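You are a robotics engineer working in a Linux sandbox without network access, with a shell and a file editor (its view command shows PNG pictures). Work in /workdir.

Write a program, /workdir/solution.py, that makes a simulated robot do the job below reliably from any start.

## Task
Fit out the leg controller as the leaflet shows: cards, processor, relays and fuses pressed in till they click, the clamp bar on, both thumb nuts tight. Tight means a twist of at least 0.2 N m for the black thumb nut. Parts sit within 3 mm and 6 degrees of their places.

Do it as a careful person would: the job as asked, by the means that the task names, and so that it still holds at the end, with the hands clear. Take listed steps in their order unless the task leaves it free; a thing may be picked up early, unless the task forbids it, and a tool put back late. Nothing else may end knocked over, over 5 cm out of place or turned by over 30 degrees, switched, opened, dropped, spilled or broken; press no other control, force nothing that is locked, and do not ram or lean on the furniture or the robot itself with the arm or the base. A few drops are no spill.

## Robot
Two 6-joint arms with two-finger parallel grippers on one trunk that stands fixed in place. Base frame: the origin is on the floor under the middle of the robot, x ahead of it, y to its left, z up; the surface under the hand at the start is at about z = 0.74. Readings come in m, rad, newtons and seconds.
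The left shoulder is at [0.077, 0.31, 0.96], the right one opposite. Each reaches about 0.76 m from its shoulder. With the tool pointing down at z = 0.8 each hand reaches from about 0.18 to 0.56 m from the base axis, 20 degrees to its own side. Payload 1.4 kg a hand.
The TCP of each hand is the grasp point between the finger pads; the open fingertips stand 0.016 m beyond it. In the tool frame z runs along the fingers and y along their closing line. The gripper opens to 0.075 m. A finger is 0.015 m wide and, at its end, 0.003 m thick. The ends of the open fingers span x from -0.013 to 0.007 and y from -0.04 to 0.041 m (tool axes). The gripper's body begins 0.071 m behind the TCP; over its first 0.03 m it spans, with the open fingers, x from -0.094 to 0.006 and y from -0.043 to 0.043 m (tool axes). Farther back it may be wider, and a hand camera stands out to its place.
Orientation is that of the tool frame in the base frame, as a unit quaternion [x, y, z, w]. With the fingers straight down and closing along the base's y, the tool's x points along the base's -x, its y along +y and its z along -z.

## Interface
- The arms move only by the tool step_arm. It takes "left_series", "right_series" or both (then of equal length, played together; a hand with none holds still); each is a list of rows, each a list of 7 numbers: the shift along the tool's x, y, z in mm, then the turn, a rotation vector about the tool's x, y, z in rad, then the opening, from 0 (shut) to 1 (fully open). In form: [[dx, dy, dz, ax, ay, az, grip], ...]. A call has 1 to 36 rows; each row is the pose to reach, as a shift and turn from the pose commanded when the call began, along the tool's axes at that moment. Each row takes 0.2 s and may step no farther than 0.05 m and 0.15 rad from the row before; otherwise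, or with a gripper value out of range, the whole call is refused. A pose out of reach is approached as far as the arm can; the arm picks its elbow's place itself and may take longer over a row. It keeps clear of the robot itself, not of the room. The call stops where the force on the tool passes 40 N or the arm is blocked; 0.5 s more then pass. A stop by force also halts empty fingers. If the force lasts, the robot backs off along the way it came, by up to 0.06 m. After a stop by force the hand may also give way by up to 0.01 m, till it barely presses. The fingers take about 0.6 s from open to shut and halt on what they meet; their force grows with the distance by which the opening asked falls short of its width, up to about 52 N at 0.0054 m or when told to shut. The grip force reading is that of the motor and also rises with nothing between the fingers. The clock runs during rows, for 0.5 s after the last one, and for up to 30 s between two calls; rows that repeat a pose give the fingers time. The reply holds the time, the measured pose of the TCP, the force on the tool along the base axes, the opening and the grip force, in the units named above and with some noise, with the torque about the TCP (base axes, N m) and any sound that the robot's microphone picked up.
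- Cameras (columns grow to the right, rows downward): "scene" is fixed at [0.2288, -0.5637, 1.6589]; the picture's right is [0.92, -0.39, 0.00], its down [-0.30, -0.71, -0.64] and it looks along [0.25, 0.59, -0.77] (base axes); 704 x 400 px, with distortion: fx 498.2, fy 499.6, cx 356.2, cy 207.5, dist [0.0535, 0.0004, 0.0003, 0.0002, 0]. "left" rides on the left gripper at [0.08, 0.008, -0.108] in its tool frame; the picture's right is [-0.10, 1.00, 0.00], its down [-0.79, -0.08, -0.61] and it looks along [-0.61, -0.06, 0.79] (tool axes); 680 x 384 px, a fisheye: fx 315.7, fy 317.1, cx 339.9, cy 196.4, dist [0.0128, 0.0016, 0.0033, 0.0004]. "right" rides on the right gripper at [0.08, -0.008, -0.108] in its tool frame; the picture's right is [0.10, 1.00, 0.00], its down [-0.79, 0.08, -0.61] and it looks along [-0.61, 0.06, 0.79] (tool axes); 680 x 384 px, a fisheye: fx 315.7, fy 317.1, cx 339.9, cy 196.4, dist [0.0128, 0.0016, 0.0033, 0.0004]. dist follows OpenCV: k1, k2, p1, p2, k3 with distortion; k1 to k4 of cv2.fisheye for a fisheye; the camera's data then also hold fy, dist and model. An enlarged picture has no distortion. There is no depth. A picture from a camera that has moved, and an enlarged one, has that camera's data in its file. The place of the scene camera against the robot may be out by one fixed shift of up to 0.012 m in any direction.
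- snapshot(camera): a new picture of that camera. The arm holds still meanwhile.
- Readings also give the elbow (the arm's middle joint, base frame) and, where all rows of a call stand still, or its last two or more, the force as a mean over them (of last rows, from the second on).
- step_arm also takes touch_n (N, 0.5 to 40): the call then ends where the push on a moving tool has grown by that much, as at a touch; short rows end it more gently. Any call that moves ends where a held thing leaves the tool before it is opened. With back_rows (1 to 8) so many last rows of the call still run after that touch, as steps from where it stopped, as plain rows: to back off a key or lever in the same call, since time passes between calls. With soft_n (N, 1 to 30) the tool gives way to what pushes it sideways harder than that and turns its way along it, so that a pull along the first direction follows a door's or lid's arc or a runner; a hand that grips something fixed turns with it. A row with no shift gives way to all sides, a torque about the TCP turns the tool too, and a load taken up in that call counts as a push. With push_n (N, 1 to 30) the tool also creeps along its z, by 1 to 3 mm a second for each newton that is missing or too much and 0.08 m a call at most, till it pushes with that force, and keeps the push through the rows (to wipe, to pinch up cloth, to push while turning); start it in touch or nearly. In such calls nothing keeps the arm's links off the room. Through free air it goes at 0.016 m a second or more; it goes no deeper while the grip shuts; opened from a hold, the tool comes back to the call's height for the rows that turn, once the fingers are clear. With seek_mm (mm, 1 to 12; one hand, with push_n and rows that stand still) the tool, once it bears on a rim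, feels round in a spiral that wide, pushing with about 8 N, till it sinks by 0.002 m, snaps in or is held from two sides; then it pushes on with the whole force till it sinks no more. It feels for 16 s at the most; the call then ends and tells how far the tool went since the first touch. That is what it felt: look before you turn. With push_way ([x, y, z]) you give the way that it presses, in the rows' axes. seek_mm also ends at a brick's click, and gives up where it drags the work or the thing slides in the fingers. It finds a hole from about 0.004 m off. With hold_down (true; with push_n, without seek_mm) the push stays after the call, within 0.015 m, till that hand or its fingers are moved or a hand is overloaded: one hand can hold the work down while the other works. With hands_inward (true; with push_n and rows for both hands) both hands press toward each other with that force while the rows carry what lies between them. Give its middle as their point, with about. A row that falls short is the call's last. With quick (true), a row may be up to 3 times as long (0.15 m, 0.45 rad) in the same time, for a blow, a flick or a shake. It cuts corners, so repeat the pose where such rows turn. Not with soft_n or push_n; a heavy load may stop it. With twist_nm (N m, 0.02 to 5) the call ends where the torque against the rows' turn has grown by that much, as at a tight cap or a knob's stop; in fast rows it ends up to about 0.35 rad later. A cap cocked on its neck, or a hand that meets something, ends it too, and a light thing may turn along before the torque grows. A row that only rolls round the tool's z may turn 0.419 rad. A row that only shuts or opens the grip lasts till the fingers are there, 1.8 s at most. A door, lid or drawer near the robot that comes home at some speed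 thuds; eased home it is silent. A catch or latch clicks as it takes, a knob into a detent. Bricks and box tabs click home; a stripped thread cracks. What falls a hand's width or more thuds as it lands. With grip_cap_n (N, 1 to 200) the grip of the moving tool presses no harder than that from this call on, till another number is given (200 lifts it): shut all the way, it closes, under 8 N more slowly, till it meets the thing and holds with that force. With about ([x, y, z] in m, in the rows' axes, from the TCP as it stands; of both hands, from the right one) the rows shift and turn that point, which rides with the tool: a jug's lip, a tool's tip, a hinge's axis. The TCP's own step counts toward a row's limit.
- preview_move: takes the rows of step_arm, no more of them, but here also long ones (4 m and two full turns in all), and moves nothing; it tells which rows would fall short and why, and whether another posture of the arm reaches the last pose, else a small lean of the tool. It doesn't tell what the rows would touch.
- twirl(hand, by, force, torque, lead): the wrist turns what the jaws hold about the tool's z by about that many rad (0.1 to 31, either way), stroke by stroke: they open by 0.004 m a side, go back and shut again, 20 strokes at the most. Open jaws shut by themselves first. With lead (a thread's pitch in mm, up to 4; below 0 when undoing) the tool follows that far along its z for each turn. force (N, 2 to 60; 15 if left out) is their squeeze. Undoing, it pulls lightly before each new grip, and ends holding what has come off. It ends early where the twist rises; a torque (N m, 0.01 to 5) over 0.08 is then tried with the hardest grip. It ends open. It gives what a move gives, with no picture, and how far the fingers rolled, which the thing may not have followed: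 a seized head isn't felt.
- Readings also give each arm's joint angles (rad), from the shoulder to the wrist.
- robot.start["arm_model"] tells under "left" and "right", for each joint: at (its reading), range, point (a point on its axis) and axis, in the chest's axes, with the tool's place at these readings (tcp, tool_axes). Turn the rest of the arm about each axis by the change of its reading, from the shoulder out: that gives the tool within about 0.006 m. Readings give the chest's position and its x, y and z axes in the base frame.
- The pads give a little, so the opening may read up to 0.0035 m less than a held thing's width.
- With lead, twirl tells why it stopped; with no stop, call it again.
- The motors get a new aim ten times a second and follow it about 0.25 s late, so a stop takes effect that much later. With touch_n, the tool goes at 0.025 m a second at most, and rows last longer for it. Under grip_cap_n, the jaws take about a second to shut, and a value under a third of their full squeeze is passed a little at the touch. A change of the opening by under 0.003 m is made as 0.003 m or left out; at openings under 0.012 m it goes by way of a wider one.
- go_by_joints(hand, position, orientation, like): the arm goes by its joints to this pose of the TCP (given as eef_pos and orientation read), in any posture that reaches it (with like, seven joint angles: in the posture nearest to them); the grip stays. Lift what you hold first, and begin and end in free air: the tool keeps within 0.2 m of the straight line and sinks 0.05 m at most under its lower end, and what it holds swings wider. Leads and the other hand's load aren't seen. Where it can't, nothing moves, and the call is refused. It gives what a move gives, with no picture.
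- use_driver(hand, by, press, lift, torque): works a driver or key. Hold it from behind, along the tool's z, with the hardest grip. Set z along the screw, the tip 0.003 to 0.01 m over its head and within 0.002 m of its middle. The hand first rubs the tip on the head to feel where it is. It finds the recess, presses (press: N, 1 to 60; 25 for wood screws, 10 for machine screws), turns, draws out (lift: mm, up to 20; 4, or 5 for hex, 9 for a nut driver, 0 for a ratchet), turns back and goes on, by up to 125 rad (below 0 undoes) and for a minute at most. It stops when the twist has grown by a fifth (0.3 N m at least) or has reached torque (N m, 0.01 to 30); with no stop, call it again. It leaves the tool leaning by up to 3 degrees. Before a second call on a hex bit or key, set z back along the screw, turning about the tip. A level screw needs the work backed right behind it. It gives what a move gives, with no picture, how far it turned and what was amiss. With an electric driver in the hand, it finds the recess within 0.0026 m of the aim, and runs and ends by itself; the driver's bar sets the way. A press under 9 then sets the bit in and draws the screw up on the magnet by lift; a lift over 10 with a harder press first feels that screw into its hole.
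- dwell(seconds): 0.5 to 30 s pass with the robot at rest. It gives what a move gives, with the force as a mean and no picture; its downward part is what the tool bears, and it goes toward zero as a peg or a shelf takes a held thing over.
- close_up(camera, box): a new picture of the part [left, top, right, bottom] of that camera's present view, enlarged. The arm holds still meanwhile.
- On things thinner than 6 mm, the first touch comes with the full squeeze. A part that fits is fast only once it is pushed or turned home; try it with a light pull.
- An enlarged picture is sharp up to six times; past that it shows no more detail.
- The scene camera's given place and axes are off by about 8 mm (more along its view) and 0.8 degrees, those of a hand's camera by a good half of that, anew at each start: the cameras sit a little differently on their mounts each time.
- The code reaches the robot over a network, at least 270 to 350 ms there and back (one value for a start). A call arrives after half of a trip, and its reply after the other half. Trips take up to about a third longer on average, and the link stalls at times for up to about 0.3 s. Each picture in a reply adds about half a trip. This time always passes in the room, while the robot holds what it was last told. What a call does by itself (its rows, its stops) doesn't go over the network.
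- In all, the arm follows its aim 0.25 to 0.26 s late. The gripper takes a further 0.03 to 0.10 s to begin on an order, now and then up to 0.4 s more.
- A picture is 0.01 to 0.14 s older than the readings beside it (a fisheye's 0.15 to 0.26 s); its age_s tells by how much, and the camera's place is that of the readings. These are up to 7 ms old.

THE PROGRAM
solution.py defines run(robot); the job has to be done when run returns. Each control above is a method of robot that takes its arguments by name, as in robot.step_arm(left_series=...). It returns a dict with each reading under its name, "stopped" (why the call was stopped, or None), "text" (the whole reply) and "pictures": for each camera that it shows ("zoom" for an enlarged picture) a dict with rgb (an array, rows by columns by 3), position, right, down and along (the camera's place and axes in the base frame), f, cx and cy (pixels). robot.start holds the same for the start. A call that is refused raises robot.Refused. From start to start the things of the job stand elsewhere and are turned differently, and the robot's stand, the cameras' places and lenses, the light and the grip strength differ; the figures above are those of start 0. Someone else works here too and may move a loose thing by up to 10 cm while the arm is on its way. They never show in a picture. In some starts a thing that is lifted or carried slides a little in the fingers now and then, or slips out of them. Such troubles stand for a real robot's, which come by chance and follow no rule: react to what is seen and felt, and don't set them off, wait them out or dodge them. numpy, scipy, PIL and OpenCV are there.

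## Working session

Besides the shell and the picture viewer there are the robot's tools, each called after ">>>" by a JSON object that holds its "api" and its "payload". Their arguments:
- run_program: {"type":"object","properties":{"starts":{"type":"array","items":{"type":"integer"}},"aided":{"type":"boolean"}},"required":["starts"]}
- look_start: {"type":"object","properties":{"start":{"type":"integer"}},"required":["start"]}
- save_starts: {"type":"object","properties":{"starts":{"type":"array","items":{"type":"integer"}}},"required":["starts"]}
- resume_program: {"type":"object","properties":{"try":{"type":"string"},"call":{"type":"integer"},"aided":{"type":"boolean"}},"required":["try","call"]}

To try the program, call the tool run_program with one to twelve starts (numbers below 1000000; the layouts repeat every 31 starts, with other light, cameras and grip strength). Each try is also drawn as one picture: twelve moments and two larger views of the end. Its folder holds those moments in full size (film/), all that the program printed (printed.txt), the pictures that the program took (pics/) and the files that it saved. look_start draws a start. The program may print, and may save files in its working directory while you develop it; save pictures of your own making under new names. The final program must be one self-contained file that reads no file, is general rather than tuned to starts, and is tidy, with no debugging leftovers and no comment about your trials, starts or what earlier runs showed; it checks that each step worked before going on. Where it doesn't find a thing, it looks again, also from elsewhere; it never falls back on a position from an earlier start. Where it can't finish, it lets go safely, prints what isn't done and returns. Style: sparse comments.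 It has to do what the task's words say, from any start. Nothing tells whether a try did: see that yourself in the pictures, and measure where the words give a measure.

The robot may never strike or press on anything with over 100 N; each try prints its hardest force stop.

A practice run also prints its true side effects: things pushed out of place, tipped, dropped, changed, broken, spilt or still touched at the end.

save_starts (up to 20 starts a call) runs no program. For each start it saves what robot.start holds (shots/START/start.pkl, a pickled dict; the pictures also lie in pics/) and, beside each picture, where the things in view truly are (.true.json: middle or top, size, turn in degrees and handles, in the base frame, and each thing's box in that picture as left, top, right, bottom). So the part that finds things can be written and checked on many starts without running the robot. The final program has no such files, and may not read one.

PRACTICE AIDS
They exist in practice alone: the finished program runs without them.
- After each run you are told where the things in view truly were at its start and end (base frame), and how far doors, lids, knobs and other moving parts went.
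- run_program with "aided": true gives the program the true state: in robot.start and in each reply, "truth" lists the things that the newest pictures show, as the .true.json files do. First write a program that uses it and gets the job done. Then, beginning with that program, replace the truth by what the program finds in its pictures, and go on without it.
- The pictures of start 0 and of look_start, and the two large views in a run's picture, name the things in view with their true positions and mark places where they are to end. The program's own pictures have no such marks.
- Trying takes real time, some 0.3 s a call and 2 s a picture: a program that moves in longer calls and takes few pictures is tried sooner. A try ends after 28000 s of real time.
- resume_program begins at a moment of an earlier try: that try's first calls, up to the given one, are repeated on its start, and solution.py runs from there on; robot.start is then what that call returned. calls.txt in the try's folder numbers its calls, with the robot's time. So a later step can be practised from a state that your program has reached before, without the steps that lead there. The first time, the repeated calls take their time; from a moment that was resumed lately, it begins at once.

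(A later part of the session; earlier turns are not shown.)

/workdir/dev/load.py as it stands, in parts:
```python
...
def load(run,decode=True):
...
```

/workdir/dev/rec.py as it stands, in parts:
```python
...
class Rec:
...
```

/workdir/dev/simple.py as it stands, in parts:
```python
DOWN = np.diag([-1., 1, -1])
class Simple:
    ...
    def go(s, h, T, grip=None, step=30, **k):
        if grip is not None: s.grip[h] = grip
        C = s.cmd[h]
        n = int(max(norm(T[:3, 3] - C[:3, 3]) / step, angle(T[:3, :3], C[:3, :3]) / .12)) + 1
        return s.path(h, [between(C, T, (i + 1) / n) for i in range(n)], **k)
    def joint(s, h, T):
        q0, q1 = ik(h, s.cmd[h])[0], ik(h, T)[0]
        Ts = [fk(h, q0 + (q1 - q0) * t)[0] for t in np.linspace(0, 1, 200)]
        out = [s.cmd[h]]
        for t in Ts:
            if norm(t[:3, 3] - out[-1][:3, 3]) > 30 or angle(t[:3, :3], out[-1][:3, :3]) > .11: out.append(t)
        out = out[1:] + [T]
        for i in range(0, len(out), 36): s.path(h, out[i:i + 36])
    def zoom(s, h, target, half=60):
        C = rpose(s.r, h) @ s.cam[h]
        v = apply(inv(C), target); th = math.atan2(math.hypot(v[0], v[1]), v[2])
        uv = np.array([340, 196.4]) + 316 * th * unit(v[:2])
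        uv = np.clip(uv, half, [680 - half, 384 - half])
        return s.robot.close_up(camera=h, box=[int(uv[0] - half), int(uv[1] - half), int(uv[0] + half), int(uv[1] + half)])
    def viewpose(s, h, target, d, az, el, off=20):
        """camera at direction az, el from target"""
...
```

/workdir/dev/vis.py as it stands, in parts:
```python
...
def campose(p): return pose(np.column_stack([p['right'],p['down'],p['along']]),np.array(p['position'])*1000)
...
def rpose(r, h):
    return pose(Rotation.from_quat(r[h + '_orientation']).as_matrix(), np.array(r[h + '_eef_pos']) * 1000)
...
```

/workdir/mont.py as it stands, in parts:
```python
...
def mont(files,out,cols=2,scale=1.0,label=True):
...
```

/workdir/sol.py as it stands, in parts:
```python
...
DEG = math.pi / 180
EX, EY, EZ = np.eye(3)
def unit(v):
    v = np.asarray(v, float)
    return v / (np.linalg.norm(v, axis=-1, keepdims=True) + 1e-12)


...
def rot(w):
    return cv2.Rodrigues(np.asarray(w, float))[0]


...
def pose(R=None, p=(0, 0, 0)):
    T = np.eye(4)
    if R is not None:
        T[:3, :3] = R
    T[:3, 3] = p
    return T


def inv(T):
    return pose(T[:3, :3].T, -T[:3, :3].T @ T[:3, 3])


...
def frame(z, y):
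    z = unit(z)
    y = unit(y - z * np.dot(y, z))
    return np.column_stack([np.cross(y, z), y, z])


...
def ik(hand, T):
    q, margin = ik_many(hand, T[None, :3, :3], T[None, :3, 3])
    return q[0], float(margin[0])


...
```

```bash
cd /workdir && cat dev/rec.py dev/simple.py dev/load.py dev/vis.py dev/cal_ch.py dev/cal_parts.py build.py
```

```text
import pickle as _pk, time as _time, os as _os
np.set_printoptions(precision=2, suppress=True, linewidth=170)
class Rec:
    def __init__(s, robot, pics=True):
        s.robot = robot; s.start = robot.start; s.Refused = robot.Refused
        s.f = open('log.pk', 'wb'); s.n = 0; s.pics = pics
        s.put('start', {}, robot.start)
    def put(s, name, k, r):
        r = dict(r)
        P = {}
        for c, p in (r.get('pictures') or {}).items():
            p = dict(p)
            rgb = p.pop('rgb')
            if s.pics: p['png'] = cv2.imencode('.jpg', rgb[..., ::-1], [cv2.IMWRITE_JPEG_QUALITY, 98, cv2.IMWRITE_JPEG_SAMPLING_FACTOR, cv2.IMWRITE_JPEG_SAMPLING_FACTOR_444])[1]
            P[c] = p
        r['pictures'] = P
        _pk.dump((s.n, name, k, r), s.f); s.f.flush()
    def note(s, k, **r):
        _pk.dump((s.n, 'note', k, r), s.f); s.f.flush()
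    def __getattr__(s, name):
        fn = getattr(s.robot, name)
        def call(**k):
            r = fn(**k); s.n += 1
            s.put(name, k, r)
            return r
        return call
def rpose(r, h):
    return pose(Rotation.from_quat(r[h + '_orientation']).as_matrix(), np.array(r[h + '_eef_pos']) * 1000)
DOWN = np.diag([-1., 1, -1])
class Simple:
    def __init__(s, robot):
        s.robot = robot; s.r = robot.start
        s.cmd = {h: rpose(s.r, h) for h in ARM_BASE}
        s.grip = {h: min(1., s.r[h + '_finger_gap'] / .075) for h in ARM_BASE}
        s.cam = {}
        for h in ARM_BASE:
            s.cam[h] = pose(np.array([[.098 * (1 if h == 'right' else -1), -.787, -.609], [.995, .078 * (1 if h == 'right' else -1), .06 * (1 if h == 'right' else -1)], [0, -.612, .791]]), [80, -8 * (1 if h == 'right' else -1), -108])
    def path(s, h, Ts, **k):
        C = s.cmd[h]
        rows = [list((inv(C) @ T)[:3, 3]) + list(rotvec(C[:3, :3].T @ T[:3, :3])) + [s.grip[h]] for T in Ts]
        s.r = s.robot.step_arm(**{h + '_series': rows}, **k)
        s.cmd[h] = Ts[-1]
        if s.r['stopped']: print('stopped', s.r['stopped'])
        return s.r
    def go(s, h, T, grip=None, step=30, **k):
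        if grip is not None: s.grip[h] = grip
        C = s.cmd[h]
        n = int(max(norm(T[:3, 3] - C[:3, 3]) / step, angle(T[:3, :3], C[:3, :3]) / .12)) + 1
        return s.path(h, [between(C, T, (i + 1) / n) for i in range(n)], **k)
    def joint(s, h, T):
        q0, q1 = ik(h, s.cmd[h])[0], ik(h, T)[0]
        Ts = [fk(h, q0 + (q1 - q0) * t)[0] for t in np.linspace(0, 1, 200)]
        out = [s.cmd[h]]
        for t in Ts:
            if norm(t[:3, 3] - out[-1][:3, 3]) > 30 or angle(t[:3, :3], out[-1][:3, :3]) > .11: out.append(t)
        out = out[1:] + [T]
        for i in range(0, len(out), 36): s.path(h, out[i:i + 36])
    def zoom(s, h, target, half=60):
        C = rpose(s.r, h) @ s.cam[h]
        v = apply(inv(C), target); th = math.atan2(math.hypot(v[0], v[1]), v[2])
        uv = np.array([340, 196.4]) + 316 * th * unit(v[:2])
        uv = np.clip(uv, half, [680 - half, 384 - half])
        return s.robot.close_up(camera=h, box=[int(uv[0] - half), int(uv[1] - half), int(uv[0] + half), int(uv[1] + half)])
    def viewpose(s, h, target, d, az, el, off=20):
        """camera at direction az, el from target"""
        back = np.array([math.cos(az) * math.cos(el), math.sin(az) * math.cos(el), math.sin(el)])
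        best = None
        ray = s.cam[h][:3, :3] @ np.array([0, -math.sin(off * DEG), math.cos(off * DEG)])
        A = frame(ray, EY)
        for a in np.arange(0, 360, 10) * DEG:
            R = frame(-back, np.array([.3, .9, .1])) @ rot(EZ * a) @ A.T
            T = pose(R, target + back * d - R @ s.cam[h][:3, 3])
            q, m = ik(h, T)
            pts = apply(T, [[0, 40, 16], [0, -40, 16], [-94, 50, -71], [-94, -50, -71], [100, 20, -108], [100, -20, -108], [-90, 0, -240]])
            if m > .06 and pts[:, 2].min() > 845 and pts[:, 0].max() < 640:
                sc = min(m, .3) - .3 * abs(q[5])
                if best is None or sc > best[0]: best = sc, T
import pickle,cv2,numpy as np,sys
sys.path.insert(0,'/workdir')
from mont import mont
np.set_printoptions(precision=2, suppress=True, linewidth=170)
def load(run,decode=True):
    out=[];f=open(f'/workdir/runs/{run}/log.pk','rb')
    while True:
        try: n,name,k,r=pickle.load(f)
        except Exception: break
        if decode:
          for p in r.get('pictures',{}).values():
            if 'png' in p: p['rgb']=cv2.imdecode(p['png'],1)[...,::-1].copy()
        out.append((n,name,k,r))
    return out
def rgb(p):
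    if 'rgb' not in p: p['rgb']=cv2.imdecode(p['png'],1)[...,::-1].copy()
    return p['rgb']
def lab(im,t):
    im=np.ascontiguousarray(im[...,::-1]).copy(); cv2.putText(im,str(t),(5,18),0,0.6,(0,255,255),2); return im
def partviews(run):
    out=[];nm=None
    for n,name,k,r in load(run,False):
        if name=='note': nm=k
        elif name=='close_up' and nm: out.append((nm,n,r['pictures']['zoom'],r.get('truth')))
    return out
from dev.load import *
from sol import *
import sol
def campose(p): return pose(np.column_stack([p['right'],p['down'],p['along']]),np.array(p['position'])*1000)
def ortho(T):
    u,s,v=np.linalg.svd(T[:3,:3]); return pose(u@v,T[:3,3])
def mkview(p,**k):
    rgb(p); return View(p,ortho(campose(p)),**k)
def rpose(r, h):
    return pose(Rotation.from_quat(r[h + '_orientation']).as_matrix(), np.array(r[h + '_eef_pos']) * 1000)
def draw(view,things,others=(),text='',scale=1,crop=None):
    im=np.clip(view.levels[0],0,255).astype(np.uint8)[...,::-1].copy()
    if scale!=1: im=cv2.resize(im,None,fx=scale,fy=scale,interpolation=cv2.INTER_CUBIC)
    for i,(m,T) in enumerate(things):
        o=Outline(view,m,T,list(others)+[t for j,t in enumerate(things) if j!=i],2500)
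        if len(o.pts)<1: continue
        o.search(T,0,3); r,s,uv,_=o.match(T,1.2)
        for p,q in zip((uv+.5)*scale-.5,s):
            cv2.circle(im,(int(round(p[0]*16)),int(round(p[1]*16))),10,(0,255,255) if q>.3 else (255,0,255),-1,cv2.LINE_AA,4)
    if crop is not None:
        x0,y0,x1,y1=[int(c*scale) for c in crop]; im=im[max(y0,0):y1,max(x0,0):x1].copy()
    cv2.putText(im,str(text),(5,18),0,0.6,(0,0,0),4);cv2.putText(im,str(text),(5,18),0,0.6,(0,255,255),1)
    return im
def calibrate(build,P,items,free=None,iters=6,error0=4,prior=None,verbose=True,count=1200):
    """items: list of [view,T,others]; adjusts P and each T"""
    names=[k for k in P if free is None or k in free]; P0=dict(P)
    for it in range(iters):
        m=build(P); dV=[];dS=[]
        for k in names:
            Q=dict(P);Q[k]+=.01; m2=build(Q); dV.append((m2.verts-m.verts)/.01); dS.append((m2.soft-m.soft)/.01)
        dV=np.array(dV);dS=np.array(dS); n=len(names); N=n+6*len(items)
        reach=max(3,int(error0*0.7**it))
        os=[]
        for it_ in items:
            o=Outline(it_[0],m,it_[1],it_[2],count); o.search(it_[1],0,reach); os.append(o)
        x=np.zeros(N)
        for sg in (.6*reach,.4*reach,.25*reach,max(.7,.15*reach)):
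            H=np.zeros((N,N));g=np.zeros(N);tot=[]
            for i,((v,T,oth),o) in enumerate(zip(items,os)):
                uv,z=o.place(T); push=o.gradient(uv,z); e=m.edges[o.edge]
                dP=dV[:,e[:,0]]*o.t[None,:,None]+dV[:,e[:,1]]*(1-o.t[None,:,None])
                J=np.c_[(dP*(push@T[:3,:3])[None]).sum(2).T+dS[:,m.owner[o.edge]].T*(v.f/z)[:,None],np.cross(apply(T,o.pts)-apply(T,m.centre),push),push]
                idx=np.r_[np.arange(n),n+6*i+np.arange(6)]
                r=o.found-(uv*o.normal).sum(1)[:,None]; rr=r-(J@x[idx])[:,None]
                s=o.score*np.exp(-.5*(rr/sg)**2); b=s.argmax(1); a=np.arange(len(b)); w=s[a,b]*np.maximum(o.weight,.35)
                H[np.ix_(idx,idx)]+=J.T@(J*w[:,None]); g[idx]+=J.T@(w*r[a,b]); tot.append((w.mean(),np.sqrt((w*rr[a,b]**2).sum()/w.sum())))
            H[np.arange(n),np.arange(n)]+=3; g[:n]+=3*np.array([P0[k]-P[k] for k in names])*.1
            H[np.arange(n,N),np.arange(n,N)]+=np.tile([300,300,300,.1,.1,.1],len(items))
            x=np.linalg.solve(H,g)
        for k,d in zip(names,x): P[k]+=d
        for i,it_ in enumerate(items):
            d=x[n+6*i:n+6*i+6]; it_[1]=shifted(turned(it_[1],d[:3],apply(it_[1],m.centre)),d[3:])
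        if verbose: print(it,np.mean(tot,0),np.abs(x[:n]).max())
    sd=np.sqrt(np.diag(np.linalg.inv(H)))[:n]
    if verbose: print(', '.join(f'{k}={P[k]:.2f}'+('?' if s>.15 else '') for k,s in zip(names,sd)))
    return P
from dev.vis import *
import time
P=dict(pcbx=118,pcby=73,pcbz=23.6,pcbt=1.6,cs0=-52.5,csd=35,csy=40.5,csw=14,csl=48,csz=34,slw=2,sl0=22,sl1=33,sl2=35.5,sl3=59,
 px=98,py=40.5,pr=6,pz=70,sr=3,sz=90,
 f0=-102,fd=26,fy=-38,fw=12,fl=34,fz=36,fsw=1.6,fsa=4,fsb=12.5,
 h1=7,h2=29,hw=5,h1a=-62,h1b=-22,h2a=-62,h2b=-13,hz=32,
 r0=62,rd=34,ry=-38,rw=23,rl=32,rz=35,rsx=5,rsw=1.5,rsa=4.5,rsb=11,
 my=-62,ml=10,mw=12)
def build(P):
    g=type('o',(),P);z=g.pcbz
    S=[box((-g.pcbx,g.pcbx),(-g.pcby,g.pcby),(z-g.pcbt,z),'pcb'),box((-120,120),(-75,75),(0,20),'metal',weight=0)]
    for i in range(4):
        x=g.cs0+g.csd*i
        S+=[box(span(x,g.csw),span(g.csy,g.csl),(z,g.csz),'white'),slit(span(x,g.slw),(g.sl0,g.sl1),g.csz),slit(span(x,g.slw),(g.sl2,g.sl3),g.csz)]
        x=g.f0+g.fd*i
        S+=[box(span(x,g.fw),span(g.fy,g.fl),(z,g.fz),'black')]+[slit(span(x,g.fsw),(g.fy+s*g.fsa,g.fy+s*g.fsb),g.fz) for s in(-1,1)]
        S+=[box(span(x,g.mw),span(g.my,g.ml),(z,z+.1),['yellow','green','orange','red'][i])]
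    for s in(-1,1):
        S+=[rod((s*g.px,g.py),g.pr,(z,g.pz),'brass',sides=6),rod((s*g.px,g.py),g.sr,(g.pz,g.sz),'metal')]
    S+=[box(span(g.h1,g.hw),(g.h1a,g.h1b),(z,g.hz),'black'),box(span(g.h2,g.hw),(g.h2a,g.h2b),(z,g.hz),'black')]
    for i in range(2):
        x=g.r0+g.rd*i
        S+=[box(span(x,g.rw),span(g.ry,g.rl),(z,g.rz),'cream')]+[slit(span(x+t*g.rsx,g.rsw),(g.ry+s*g.rsa,g.ry+s*g.rsb),g.rz) for s in(-1,1) for t in(-1,1)]
    return Model(S)
if __name__=='__main__':
  items=[];m=build(P);ims=[];meta=[]
  for run,ns,CH in [('005_start0',range(25,66),pose(rot(EZ*34*DEG),[470,54,740])),('005_start18',range(25,63),pose(rot(EZ*-90*DEG),[520,50,740]))]:
    for n,name,k,r in load(run,False):
        if name=='close_up' and n in ns:
            v=mkview(r['pictures']['zoom']);t=time.time()
            best=None
            for d in [(0,0),(1,0),(-1,0),(0,1),(0,-1),(1,1),(-1,-1),(1,-1),(-1,1)]:
                f=fit_pose(m,shifted(CH,np.array([*d,0])*16),[v],error=20,count=500,finest=1)
                if best is None or f.quality>best.quality: best=f
            f=best
            D=CH@inv(f.T)@v.T
            print(run,n,k['camera'],round(f.quality,2),round(time.time()-t,2),D[:3,3]-v.T[:3,3],rotvec(D[:3,:3]@v.T[:3,:3].T)/DEG)
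            if f.quality>.25: items.append([v,f.T,[]]);meta.append((run,n,k['camera'],CH))
  calibrate(build,P,items,free=[k for k in P if k not in('pcbx','pcbz','csy','f0')],iters=9,error0=9)
  m=build(P)
  pickle.dump((P,[(mt,it[0].T,it[1]) for mt,it in zip(meta,items)]),open('tmp/ch.pk','wb'))
  mont([draw(v,[(m,T)]) for v,T,_ in items[:24:4]],'tmp/a.png',3)
from dev.vis import *
import time
def G(P): return type('o',(),P)
def card(P):
    g=G(P)
    S=[box(span(0,g.t),span(0,g.w),(g.fh,g.top),'purple'),box((g.fx0,g.fx1),span(0,g.fw),(0,g.fh),'purple'),
       box(span(0,g.tt),(g.a0,g.a1),(-g.tl,0),'gold'),box(span(0,g.tt),(g.b0,g.b1),(-g.tl,0),'gold'),
       box((g.t/2,g.hb),span(g.hy,6*g.hp+g.hf),(g.hz0,g.hz1),'metal')]
    S+=[box((g.hb,g.hx),span(g.hy+g.hp*i,g.hf),(g.hz0,g.hz1),'metal') for i in range(-3,4)]
    S+=[rod((y,g.cz),g.cr,(g.t/2,g.cx),'black',axis=0,sides=12) for y in (g.c1,g.c2)]
    S+=[box((-g.kx,-g.t/2),span(y,w),span(z,w),'black') for y,z,w in [(g.k0y,g.k0z,g.k0w),(g.k1y,g.k1z,g.k1w),(g.k2y,g.k2z,g.k2w),(g.k3y,g.k3z,g.k3w)]]
    return Model(S)
def fuse(P,c='red'):
    g=G(P)
    return Model([box(span(0,g.t),span(0,g.w),(0,g.h),c,g.r),box(span(0,g.ct),span(0,g.cw),(g.c0,g.top),c,g.cr)]+[box(span(0,g.bt),span(s*g.by,g.bw),(-g.bl,0),'metal') for s in(-1,1)])
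def relay(P):
    g=G(P)
    return Model([box(span(0,g.t),span(0,g.w),(0,g.top),'blue',g.r)]+[box(span(t*g.bx,g.bt),span(s*g.by,g.bw),(-g.bl,0),'metal') for s in(-1,1) for t in(-1,1)])
def proc(P):
    g=G(P)
    S=[box(span(0,g.w),span(0,g.l),(g.z0,g.z1),'red'),box(span(-11,g.hw),(g.ha,g.hb),(0,g.z0),'black'),box(span(11,g.hw),(g.ha,g.hc),(0,g.z0),'black'),
       box(span(0,g.uw),(g.u0,g.u1),(g.z1,g.uz),'metal',.8),box(span(0,g.sw),span(g.sy,6*g.sp+g.sf),(g.z1,g.sb),'black')]
    S+=[box(span(0,g.sw),span(g.sy+g.sp*i,g.sf),(g.sb,g.sz),'black') for i in range(-3,4)]
    S+=[box(span(-11,.6),(g.ha+1,g.hb-1),(-g.pl,0),'gold',weight=.3),box(span(11,.6),(g.ha+1,g.hc-1),(-g.pl,0),'gold',weight=.3)]
    return Model(S)
def nut(P):
    g=G(P)
    return Model([rod((0,0),g.r,(g.z0,g.top),'black',sides=20),rod((0,0),g.br,(0,g.z0),'gold'),rod((0,0),g.hr,(g.top-.02,g.top+.02),'slot',sides=12)])
PP=dict(
card=(card,dict(t=1.6,w=44,top=38,fh=3,fx0=-4,fx1=7,fw=44,tt=1.4,a0=-19,a1=-7,b0=-3,b1=19,tl=8,hb=2.5,hy=0,hp=4.8,hf=1.3,hz0=13,hz1=35,hx=9,cz=8.5,cr=3,cx=7,c1=-12,c2=-3.5,kx=2,k0y=0,k0z=20,k0w=10,k1y=14,k1z=9,k1w=5,k2y=-13,k2z=10,k2w=5,k3y=-13,k3z=29,k3w=4.5),['purple','gold'],['top','w']),
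fuse=(fuse,dict(t=8,w=28,h=18,r=.8,ct=9,cw=29,c0=18,top=21,cr=.8,bt=.8,by=8.2,bw=8,bl=11),['red'],['cw','top']),
relay=(relay,dict(t=22,w=28,top=25,r=1.2,bx=6,bt=.8,by=8,bw=6.3,bl=10),['blue'],['w']),
proc=(proc,dict(w=28,l=54,z0=2.5,z1=4.1,hw=2.5,ha=-24,hb=14,hc=24,uw=8,u0=-27,u1=-19.5,uz=7.2,sw=18,sy=7,sp=3.9,sf=1.4,sb=6,sz=17,pl=6),['red','black'],['l','z0']),
nut=(nut,dict(r=12.7,z0=4,top=15,br=7,hr=3.2),['black','gold'],['top']))
if __name__=='__main__':
  kind=sys.argv[1]; build,P,cols,fixed=PP[kind]
  try: P.update(pickle.load(open(f'tmp/{kind}.pk','rb')))
  except Exception: pass
  items=[];ms={}
  for run in ['005_start0','005_start18','006_start8','006_start12']:
    tr=load(run,False)
    truth=tr[0][3]['truth'] if run<'006' else [r for n,name,k,r in tr if name=='snapshot'][0]['truth']
    for nm,n,p,_ in partviews(run):
        if kind not in nm or 'board' in nm: continue
        if kind=='fuse' and 'red' not in nm and 'green' not in nm: continue
        c=nm.split()[0]
        if c not in ms: ms[c]=build(P,c) if kind=='fuse' else build(P)
        m=ms[c]; cc=[c] if kind=='fuse' else cols
        v=mkview(p); pt=np.array(truth[int(''.join(x for x in nm if x.isdigit()))]['centre'])*1000
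        uv,z=v.project(pt)
        mk=cv2.morphologyEx(np.uint8(v.mask(cc[0])>.5),cv2.MORPH_CLOSE,np.ones((15,15)))
        N,lb,st,ce=cv2.connectedComponentsWithStats(mk)
        ok=[i for i in range(1,N) if st[i,4]>2000]
        if not ok: continue
        i=min(ok,key=lambda i:norm(ce[i]-uv)); pt=v.T[:3,3]+v.rays(st[i,:2]+st[i,2:4]/2)*z
        t=time.time(); gs=guesses(m,cc,v,pt,reach=9); t1=time.time()
        fs=[fit_pose(m,g,[v],error=5,count=200) for g in gs]; sc=[f.quality*overlap(m,f.T,cc[0],v)[0] for f in fs]
        b=int(np.argmax(sc)); f=fs[b]
        print(run,n,b,np.sort(sc)[::-1][:3],round(f.quality,2),round(t1-t,2),round(time.time()-t1,2),'tilt',round(math.acos(f.T[2,2])/DEG),'depth',round(v.project(f.centre)[1]-z))
        if kind=='fuse' and c=='green':
            v.levels=[np.ascontiguousarray(v.levels[0][...,[1,0,2]])]; v.levels[0][...,1]=np.minimum(v.levels[0][...,1],v.levels[0][...,2]);continue
        if sc[b]>float(sys.argv[2]): items.append([v,f.T,[]])
  calibrate(build,P,items,free=[k for k in P if k not in fixed],iters=10,error0=int(sys.argv[3]))
  pickle.dump(P,open(f'tmp/{kind}.pk','wb'))
  m=build(P); ims=[]
  for v,T,_ in items[::max(1,len(items)//8)][:8]:
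      uv,z=v.project(apply(T,m.centre)); h=m.radius*v.f/z
      ims.append(draw(v,[(m,T)],scale=240/h,crop=[*(uv-h),*(uv+h)]))
  mont(ims,'tmp/a.png',4)
import sys,glob
def build(main=None,out='solution.py',only=None):
    s=''
    for f in sorted(glob.glob('/workdir/src/*.py')):
        s+=open(f).read().rstrip('\n')+'\n\n\n'
    s=s.rstrip('\n')+'\n'
    open('/workdir/sol.py','w').write(s)
    if main:
        s+='\n\n'+open('/workdir/dev/rec.py').read()+'\n\n'+open(main).read()
    if out: open('/workdir/'+out,'w').write(s)
if __name__=='__main__':
    a=sys.argv[1] if len(sys.argv)>1 else 'lib'
    if a=='lib': build(None,None)
    elif a=='final': build()
    else: build(a)
```

View /workdir/start0/pics/000_scene.png

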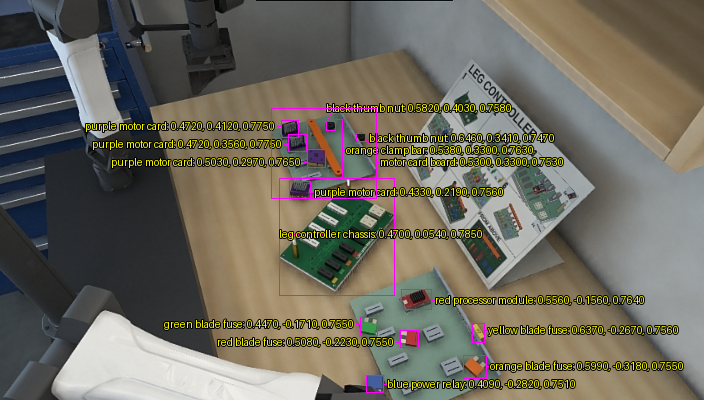

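View /workdir/runs/006_start8/film.png

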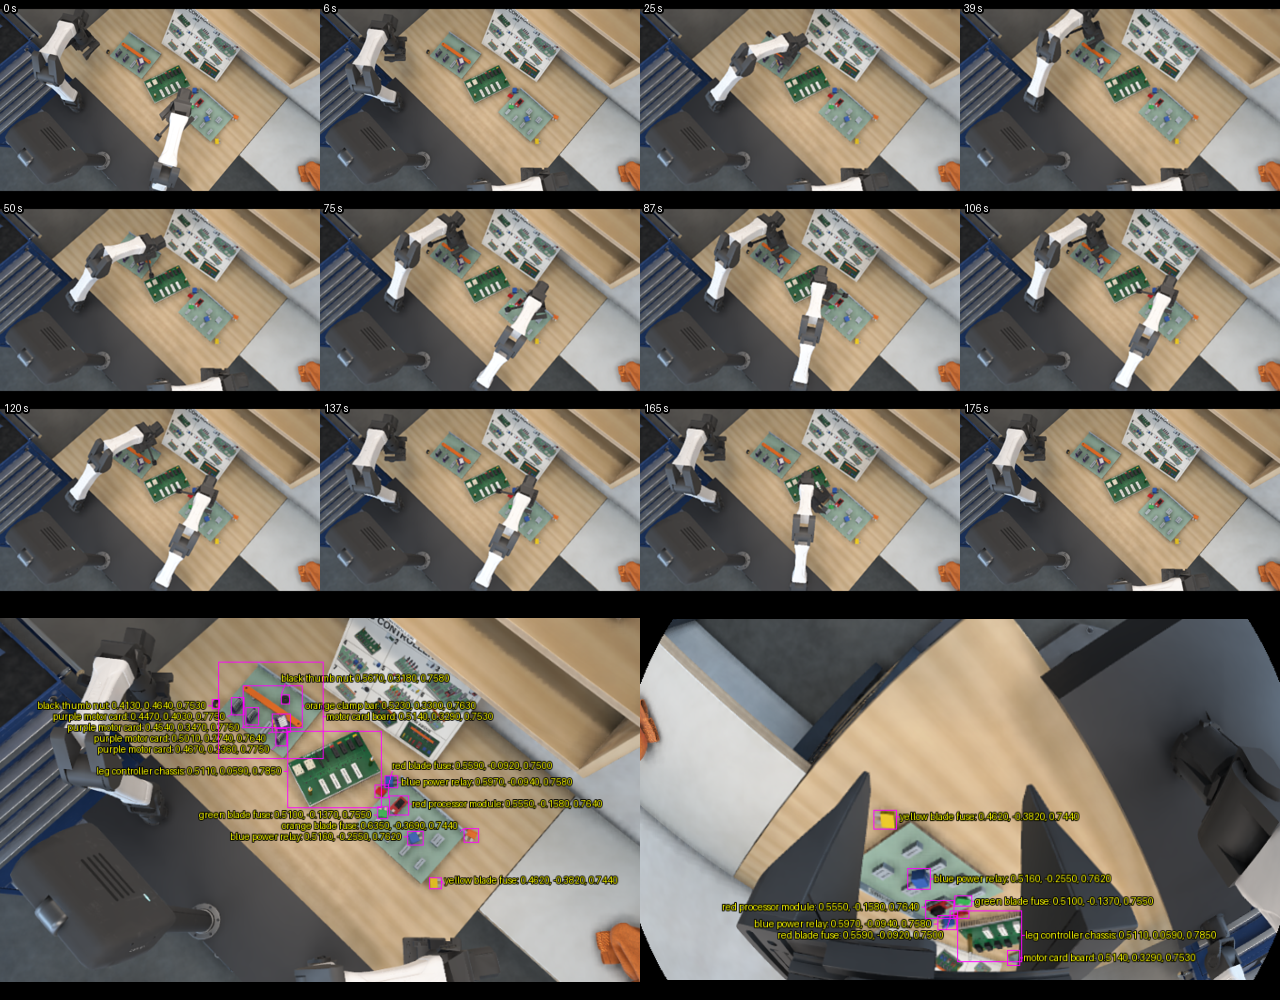

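```bash
cd /workdir && cat dev/m2.py; cat shots/0/pics/*scene*.true.json | head -c 2500; ls shots/0/pics; cat runs/006_start8/calls.txt | head -20
```

```text
DOWN = np.diag([-1., 1, -1])
class Simple:
    def __init__(s, robot):
        s.robot = robot; s.r = robot.start
        s.cmd = {h: rpose(s.r, h) for h in ARM_BASE}
        s.grip = {h: min(1., s.r[h + '_finger_gap'] / .075) for h in ARM_BASE}
        s.cam = {}
        for h in ARM_BASE:
            s.cam[h] = pose(np.array([[.098 * (1 if h == 'right' else -1), -.787, -.609], [.995, .078 * (1 if h == 'right' else -1), .06 * (1 if h == 'right' else -1)], [0, -.612, .791]]), [80, -8 * (1 if h == 'right' else -1), -108])
    def path(s, h, Ts, **k):
        C = s.cmd[h]
        rows = [list((inv(C) @ T)[:3, 3]) + list(rotvec(C[:3, :3].T @ T[:3, :3])) + [s.grip[h]] for T in Ts]
        s.r = s.robot.step_arm(**{h + '_series': rows}, **k)
        s.cmd[h] = Ts[-1]
        if s.r['stopped']: print('stopped', s.r['stopped'])
        return s.r
    def go(s, h, T, grip=None, step=30, **k):
        if grip is not None: s.grip[h] = grip
        C = s.cmd[h]
        n = int(max(norm(T[:3, 3] - C[:3, 3]) / step, angle(T[:3, :3], C[:3, :3]) / .12)) + 1
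        return s.path(h, [between(C, T, (i + 1) / n) for i in range(n)], **k)
    def joint(s, h, T):
        q0, q1 = ik(h, s.cmd[h])[0], ik(h, T)[0]
        Ts = [fk(h, q0 + (q1 - q0) * t)[0] for t in np.linspace(0, 1, 200)]
        out = [s.cmd[h]]
        for t in Ts:
            if norm(t[:3, 3] - out[-1][:3, 3]) > 30 or angle(t[:3, :3], out[-1][:3, :3]) > .11: out.append(t)
        out = out[1:] + [T]
        for i in range(0, len(out), 36): s.path(h, out[i:i + 36])
    def zoom(s, h, target, half=60):
        C = rpose(s.r, h) @ s.cam[h]
        v = apply(inv(C), target); th = math.atan2(math.hypot(v[0], v[1]), v[2])
        uv = np.array([340, 196.4]) + 316 * th * unit(v[:2])
        uv = np.clip(uv, half, [680 - half, 384 - half])
        return s.robot.close_up(camera=h, box=[int(uv[0] - half), int(uv[1] - half), int(uv[0] + half), int(uv[1] + half)])
    def viewpose(s, h, target, d, az, el, off=20):
        """camera at direction az, el from target"""
        back = np.array([math.cos(az) * math.cos(el), math.sin(az) * math.cos(el), math.sin(el)])
        best = None
        ray = s.cam[h][:3, :3] @ np.array([0, -math.sin(off * DEG), math.cos(off * DEG)])
        A = frame(ray, EY)
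        for a in np.arange(0, 360, 10) * DEG:
            R = frame(-back, np.array([.3, .9, .1])) @ rot(EZ * a) @ A.T
            T = pose(R, target + back * d - R @ s.cam[h][:3, 3])
            q, m = ik(h, T)
            pts = apply(T, [[0, 40, 16], [0, -40, 16], [-94, 50, -71], [-94, -50, -71], [100, 20, -108], [100, -20, -108], [-90, 0, -240]])
            if m > .06 and pts[:, 2].min() > 845 and pts[:, 0].max() < 640:
                sc = min(m, .3) - .3 * abs(q[5])
                if best is None or sc > best[0]: best = sc, T
def run(robot):
    robot = Rec(robot); S = Simple(robot)
    park = {h: pose(DOWN @ rot(EZ * sg * .8), [230, sg * 480, 980]) for h, sg in (('left', 1), ('right', -1))}
    for h in park: S.joint(h, park[h])
    r = robot.snapshot(camera='scene')
    T = {t['name'] + str(i): np.array(t['centre']) * 1000 for i, t in enumerate(r['truth'])}
    for h in park:
        for g in (1, .5, 0, 1):
            S.go(h, park[h], g)
            robot.close_up(camera=h, box=[150, 4, 530, 384])
    for k, p in T.items():
        if 'chassis' in k or 'board' in k or 'fuse' in k: continue
        if 'card' in k and p[2] > 770: continue
        h = 'left' if ('card' in k or 'nut' in k or 'bar' in k) else 'right'
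        n = 0
        for az, el, d in [(180, 85, 230), (110, 45, 230), (250, 45, 230), (130, 55, 230), (230, 55, 230), (180, 45, 260)]:
            V = S.viewpose(h, p, d, az * DEG, el * DEG)
            if V is None or n >= 4: continue
            n += 1
            S.joint(h, V)
            robot.note(k)
            S.zoom(h, p, 160 if 'bar' in k else 70)
    for h in park: S.joint(h, park[h])
    for h, sg in (('left', 1), ('right', -1)):
        p = np.array([530, 330 if h == 'left' else -230, 750.])
        for az, el, d in [(180, 80, 330), (140, 60, 300), (220, 60, 300), (180, 50, 300)]:
            V = S.viewpose(h, p, d, az * DEG, el * DEG)
            if V is None: continue
            S.joint(h, V); robot.note('board'); S.zoom(h, p, 170)
        S.joint(h, park[h])
{"time_s": 0.0, "things": [{"name": "leg controller chassis", "centre": [0.47, 0.054, 0.785], "size": [0.24, 0.15, 0.09], "yaw": 34.0, "tilt": 0, "foot_top_z": [0.74, 0.83], "box": [279, 178, 394, 295]}, {"name": "orange clamp bar", "centre": [0.538, 0.33, 0.763], "size": [0.22, 0.02, 0.008], "yaw": -90.0, "tilt": 0, "foot_top_z": [0.759, 0.767], "box": [307, 119, 342, 177]}, {"name": "purple motor card", "centre": [0.472, 0.412, 0.775], "size": [0.013, 0.044, 0.046], "yaw": -90.0, "tilt": 0, "foot_top_z": [0.752, 0.798], "box": [281, 120, 298, 137]}, {"name": "purple motor card", "centre": [0.472, 0.356, 0.775], "size": [0.013, 0.044, 0.046], "yaw": -90.0, "tilt": 0, "foot_top_z": [0.752, 0.798], "box": [288, 134, 306, 151]}, {"name": "purple motor card", "centre": [0.503, 0.297, 0.765], "size": [0.013, 0.044, 0.046], "yaw": 102.0, "tilt": 70, "foot_top_z": [0.747, 0.784], "box": [307, 149, 325, 167]}, {"name": "purple motor card", "centre": [0.433, 0.219, 0.756], "size": [0.013, 0.044, 0.046], "yaw":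 62.0, "tilt": 95, "foot_top_z": [0.748, 0.765], "box": [289, 181, 310, 198]}, {"name": "yellow blade fuse", "centre": [0.637, -0.267, 0.756], "size": [0.009, 0.029, 0.032], "yaw": 0.0, "tilt": 14, "foot_top_z": [0.739, 0.773], "box": [472, 323, 484, 342]}, {"name": "green blade fuse", "centre": [0.447, -0.171, 0.755], "size": [0.009, 0.029, 0.032], "yaw": 55.0, "tilt": 88, "foot_top_z": [0.75, 0.76], "box": [360, 317, 377, 335]}, {"name": "orange blade fuse", "centre": [0.599, -0.318, 0.755], "size": [0.009, 0.029, 0.032], "yaw": 21.0, "tilt": 88, "foot_top_z": [0.75, 0.76], "box": [463, 355, 486, 378]}, {"name": "red blade fuse", "centre": [0.508, -0.223, 0.755], "size": [0.009, 0.029, 0.032], "yaw": 148.0, "tilt": 88, "foot_top_z": [0.75, 0.76], "box": [400, 330, 418, 347]}, {"name": "blue power relay", "centre": [0.409, -0.282, 0.751], "size": [0.022, 0.028, 0.035], "yaw": 71.0, "tilt": 90, "foot_top_z": [0.74, 0.762], "box": [366, 375, 383, 392]}, {"name": "blue power relay", "centre": [0.43, -0.372, 0.751], "size": [0.022, 0.028, 0.035], "yaw": -57.0, "tilt": 90, "foot_top_z": [0.74, 0.762]}, {"name": "red processor module", "centre": [0.556, -0.156, 0.764], "size": [0.028, 0.054, 0.023], "yaw": -90.0, "tilt": 0, "foot_top_z": [0.752, 0.775], "box": [401, 289, 431, 309]}, {"name": "black thumb nut", "centre": [0.646, 0.341, 0.747], "size": [0.026, 0.026, 0.015], "yaw": -87.0, "tilt": 0, "foot_top_z": [0.74, 0.755], "box": [356, 133, 365, 141]}, {"name":000_left.json
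000_left.png
000_left.true.json
000_right.json
000_right.png
000_right.true.json
000_scene.json
000_scene.png
000_scene.true.json
1 2.4 s step_arm
2 5.7 s step_arm
3 6.1 s snapshot
4 7.3 s step_arm
5 7.7 s close_up
6 9.2 s step_arm
7 9.5 s close_up
8 11.0 s step_arm
9 11.4 s close_up
10 13.2 s step_arm
11 13.6 s close_up
12 14.9 s step_arm
13 15.3 s close_up
14 16.8 s step_arm
15 17.1 s close_up
16 18.6 s step_arm
17 19.0 s close_up
18 20.6 s step_arm
19 21.0 s close_up
20 24.9 s step_arm
```

```bash
cd /workdir && export OMP_NUM_THREADS=1 OPENBLAS_NUM_THREADS=1 && python3 build.py && python3 - <<'E'
from dev.vis import *
L=load('005_start0',False)
ims=[];last=None
for n,name,k,r in L[:24]:
    if name=='step_arm': last=r
    if name=='close_up':
        p=r['pictures']['zoom']; h=k['camera']
        C=inv(rpose(last,h))@campose(p)
        print(n,h,last[h+'_finger_gap'],p['f'],p['cx'],p['cy'],C[:3,3],C[:3,2])
        im=np.clip(rgb(p).astype(float)**.6*255**.4*1.2,0,255).astype(np.uint8)
        ims.append(lab(im,f'{n} {h} {last[h+"_finger_gap"]}'))
mont([ims[i] for i in (0,1,2,3,5,7)],'tmp/a.png',3)
E
```

```text
4 left 0.0751 428.4 339.6 345.5 [  80.08    9.05 -107.14] [-0.61 -0.06  0.79]
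6 left 0.0381 428.4 339.6 345.5 [  79.94    9.18 -107.34] [-0.61 -0.06  0.79]
8 left 0.0152 428.4 339.6 345.5 [  79.78    9.06 -107.52] [-0.61 -0.06  0.79]
10 left 0.0 428.4 339.6 345.5 [  80.11    9.24 -107.54] [-0.61 -0.06  0.79]
12 left 0.0747 428.4 339.6 345.5 [  79.92    8.98 -107.52] [-0.61 -0.06  0.79]
14 right 0.0751 428.4 339.6 345.5 [  79.35   -8.05 -108.14] [-0.61  0.06  0.79]
16 right 0.0381 428.4 339.6 345.5 [  79.35   -8.2  -108.24] [-0.61  0.06  0.79]
18 right 0.0152 428.4 339.6 345.5 [  79.28   -8.27 -108.24] [-0.61  0.06  0.79]
20 right 0.0 428.4 339.6 345.5 [  79.35   -8.2  -108.24] [-0.61  0.06  0.79]
22 right 0.0744 428.4 339.6 345.5 [  79.35   -8.2  -108.24] [-0.61  0.06  0.79]
```

View /workdir/tmp/a.png

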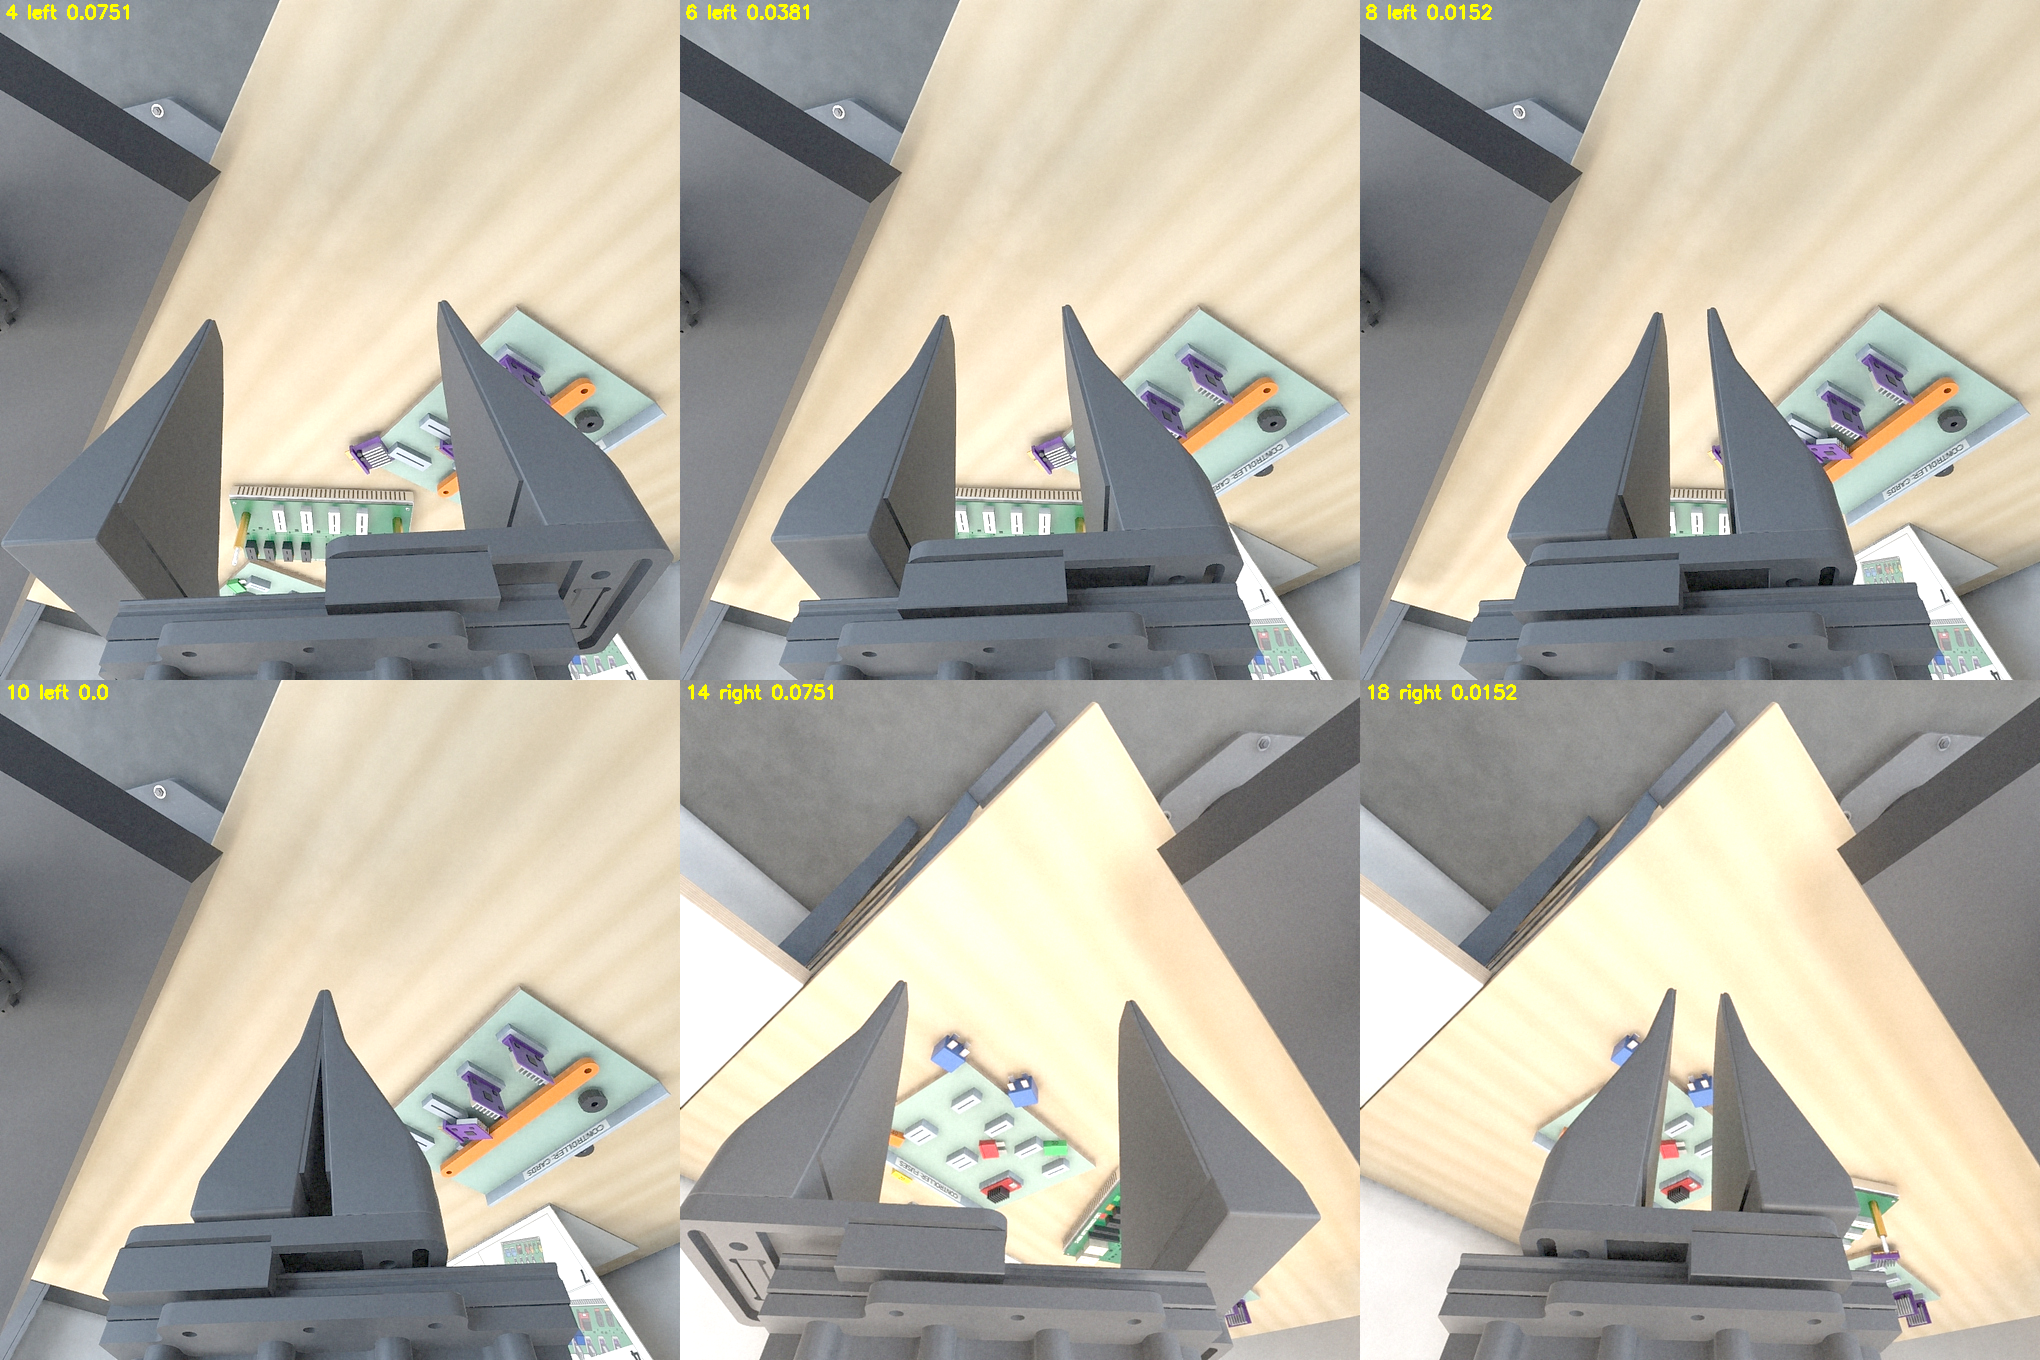

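```bash
cd /workdir && cat dev/simple.py > dev/m3.py && cat >> dev/m3.py <<'E'
def run(robot):
    robot = Rec(robot); S = Simple(robot)
    P = np.array([400, 20, 960.])
    # left tool horizontal, pointing to -y/+x; right camera looks at it
    for h, o, sg in (('left', 'right', 1), ('right', 'left', -1)):
        P = np.array([430, sg * 60, 930.])
        zdir = unit([.75, -sg * .66, 0])
        base = frame(zdir, np.cross(zdir, EZ))
        if ik(h, pose(base, P))[1] < 0: base = base @ rot(EZ * math.pi)
        mid = P - zdir * 70
        V = None
        for az, el, d in [(-sg * 135, 10, 300), (-sg * 125, 15, 300), (-sg * 120, 20, 280)]:
            V = S.viewpose(o, mid, d, az * DEG, el * DEG)
            if V is not None: break
        print(h, V, ik(h, pose(base, P)))
        S.joint(h, pose(base, P))
        S.joint(o, V)
        for roll, g in ((0, 1), (0, 0), (50, .5), (90, 1), (90, 0), (-50, .5), (-90, 1), (-90, 0)):
            S.go(h, pose(base @ rot(EZ * roll * DEG), P), g)
            S.go(h, S.cmd[h])
            S.zoom(o, mid, 150)
            S.zoom(o, P - zdir * 20, 70)
        robot.snapshot(camera='scene')
        for k, s in (('left', 1), ('right', -1)):
            S.joint(k, pose(DOWN @ rot(EZ * s * .8), [230, s * 480, 980]))
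E
python3 build.py dev/m3.py
```

```text
(no output)
```

>>> {"api": "run_program", "payload": {"starts": [18], "aided": true}}

```text
start 18: the program ran to its end; ended at 111 s after 74 calls; force stops 0; side effects: none; picture: runs/007_start18/film.png
truly, at the start (base frame, m): leg controller chassis middle [0.52, 0.05, 0.785], turned -90.0 degrees; orange clamp bar middle [0.538, 0.33, 0.763], turned -90.0 degrees; purple motor card middle [0.472, 0.411, 0.775], turned -90.0 degrees; purple motor card middle [0.472, 0.355, 0.775], turned -90.0 degrees; purple motor card middle [0.472, 0.299, 0.775], turned -90.0 degrees; purple motor card middle [0.49, 0.206, 0.754], turned -81.0 degrees; yellow blade fuse middle [0.526, -0.346, 0.755], turned -5.0 degrees; green blade fuse middle [0.44, -0.111, 0.755], turned 158.0 degrees; orange blade fuse middle [0.606, -0.226, 0.755], turned 12.0 degrees; red blade fuse middle [0.435, -0.178, 0.755], turned 118.0 degrees; blue power relay middle [0.589, -0.345, 0.762], turned -83.0 degrees; blue power relay middle [0.564, -0.277, 0.762], turned 1.0 degrees; red processor module middle [0.491, -0.088, 0.753], turned 80.0 degrees; black thumb nut middle [0.42, 0.449, 0.749], turned 160.0 degrees; black thumb nut middle [0.592, 0.247, 0.758], turned -105.0 degrees; motor card board middle [0.53, 0.33, 0.753], turned -90.0 degrees
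truly, at the end (base frame, m): leg controller chassis middle [0.52, 0.05, 0.785], turned -90.0 degrees; orange clamp bar middle [0.538, 0.33, 0.763], turned -90.0 degrees; purple motor card middle [0.472, 0.411, 0.775], turned -90.0 degrees; purple motor card middle [0.472, 0.355, 0.775], turned -90.0 degrees; purple motor card middle [0.472, 0.299, 0.775], turned -90.0 degrees; purple motor card middle [0.49, 0.206, 0.754], turned -81.0 degrees; yellow blade fuse middle [0.526, -0.346, 0.755], turned -5.0 degrees; green blade fuse middle [0.44, -0.111, 0.755], turned 158.0 degrees; orange blade fuse middle [0.606, -0.226, 0.755], turned 12.0 degrees; red blade fuse middle [0.435, -0.178, 0.755], turned 118.0 degrees; blue power relay middle [0.589, -0.345, 0.762], turned -83.0 degrees; blue power relay middle [0.564, -0.277, 0.762], turned 1.0 degrees; red processor module middle [0.491, -0.088, 0.753], turned 80.0 degrees; black thumb nut middle [0.42, 0.449, 0.749], turned 160.0 degrees; black thumb nut middle [0.592, 0.247, 0.758], turned -105.0 degrees; motor card board middle [0.53, 0.33, 0.753], turned -90.0 degrees
left [[  -0.22   -0.7     0.68  254.16]
 [  -0.44    0.7     0.57   -0.58]
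 [  -0.87   -0.17   -0.45 1001.45]
 [   0.      0.      0.      1.  ]] (array([-0.49,  0.35,  2.65, -1.43, -0.23, -0.  ]), 0.09601564142854535)
right [[  -0.2     0.7     0.69  253.21]
 [   0.46    0.69   -0.56   -0.29]
 [  -0.87    0.2    -0.45 1001.08]
 [   0.      0.      0.      1.  ]] (array([ 0.49,  0.35,  2.65, -1.43,  0.23, -0.  ]), 0.0960156414285449)
```

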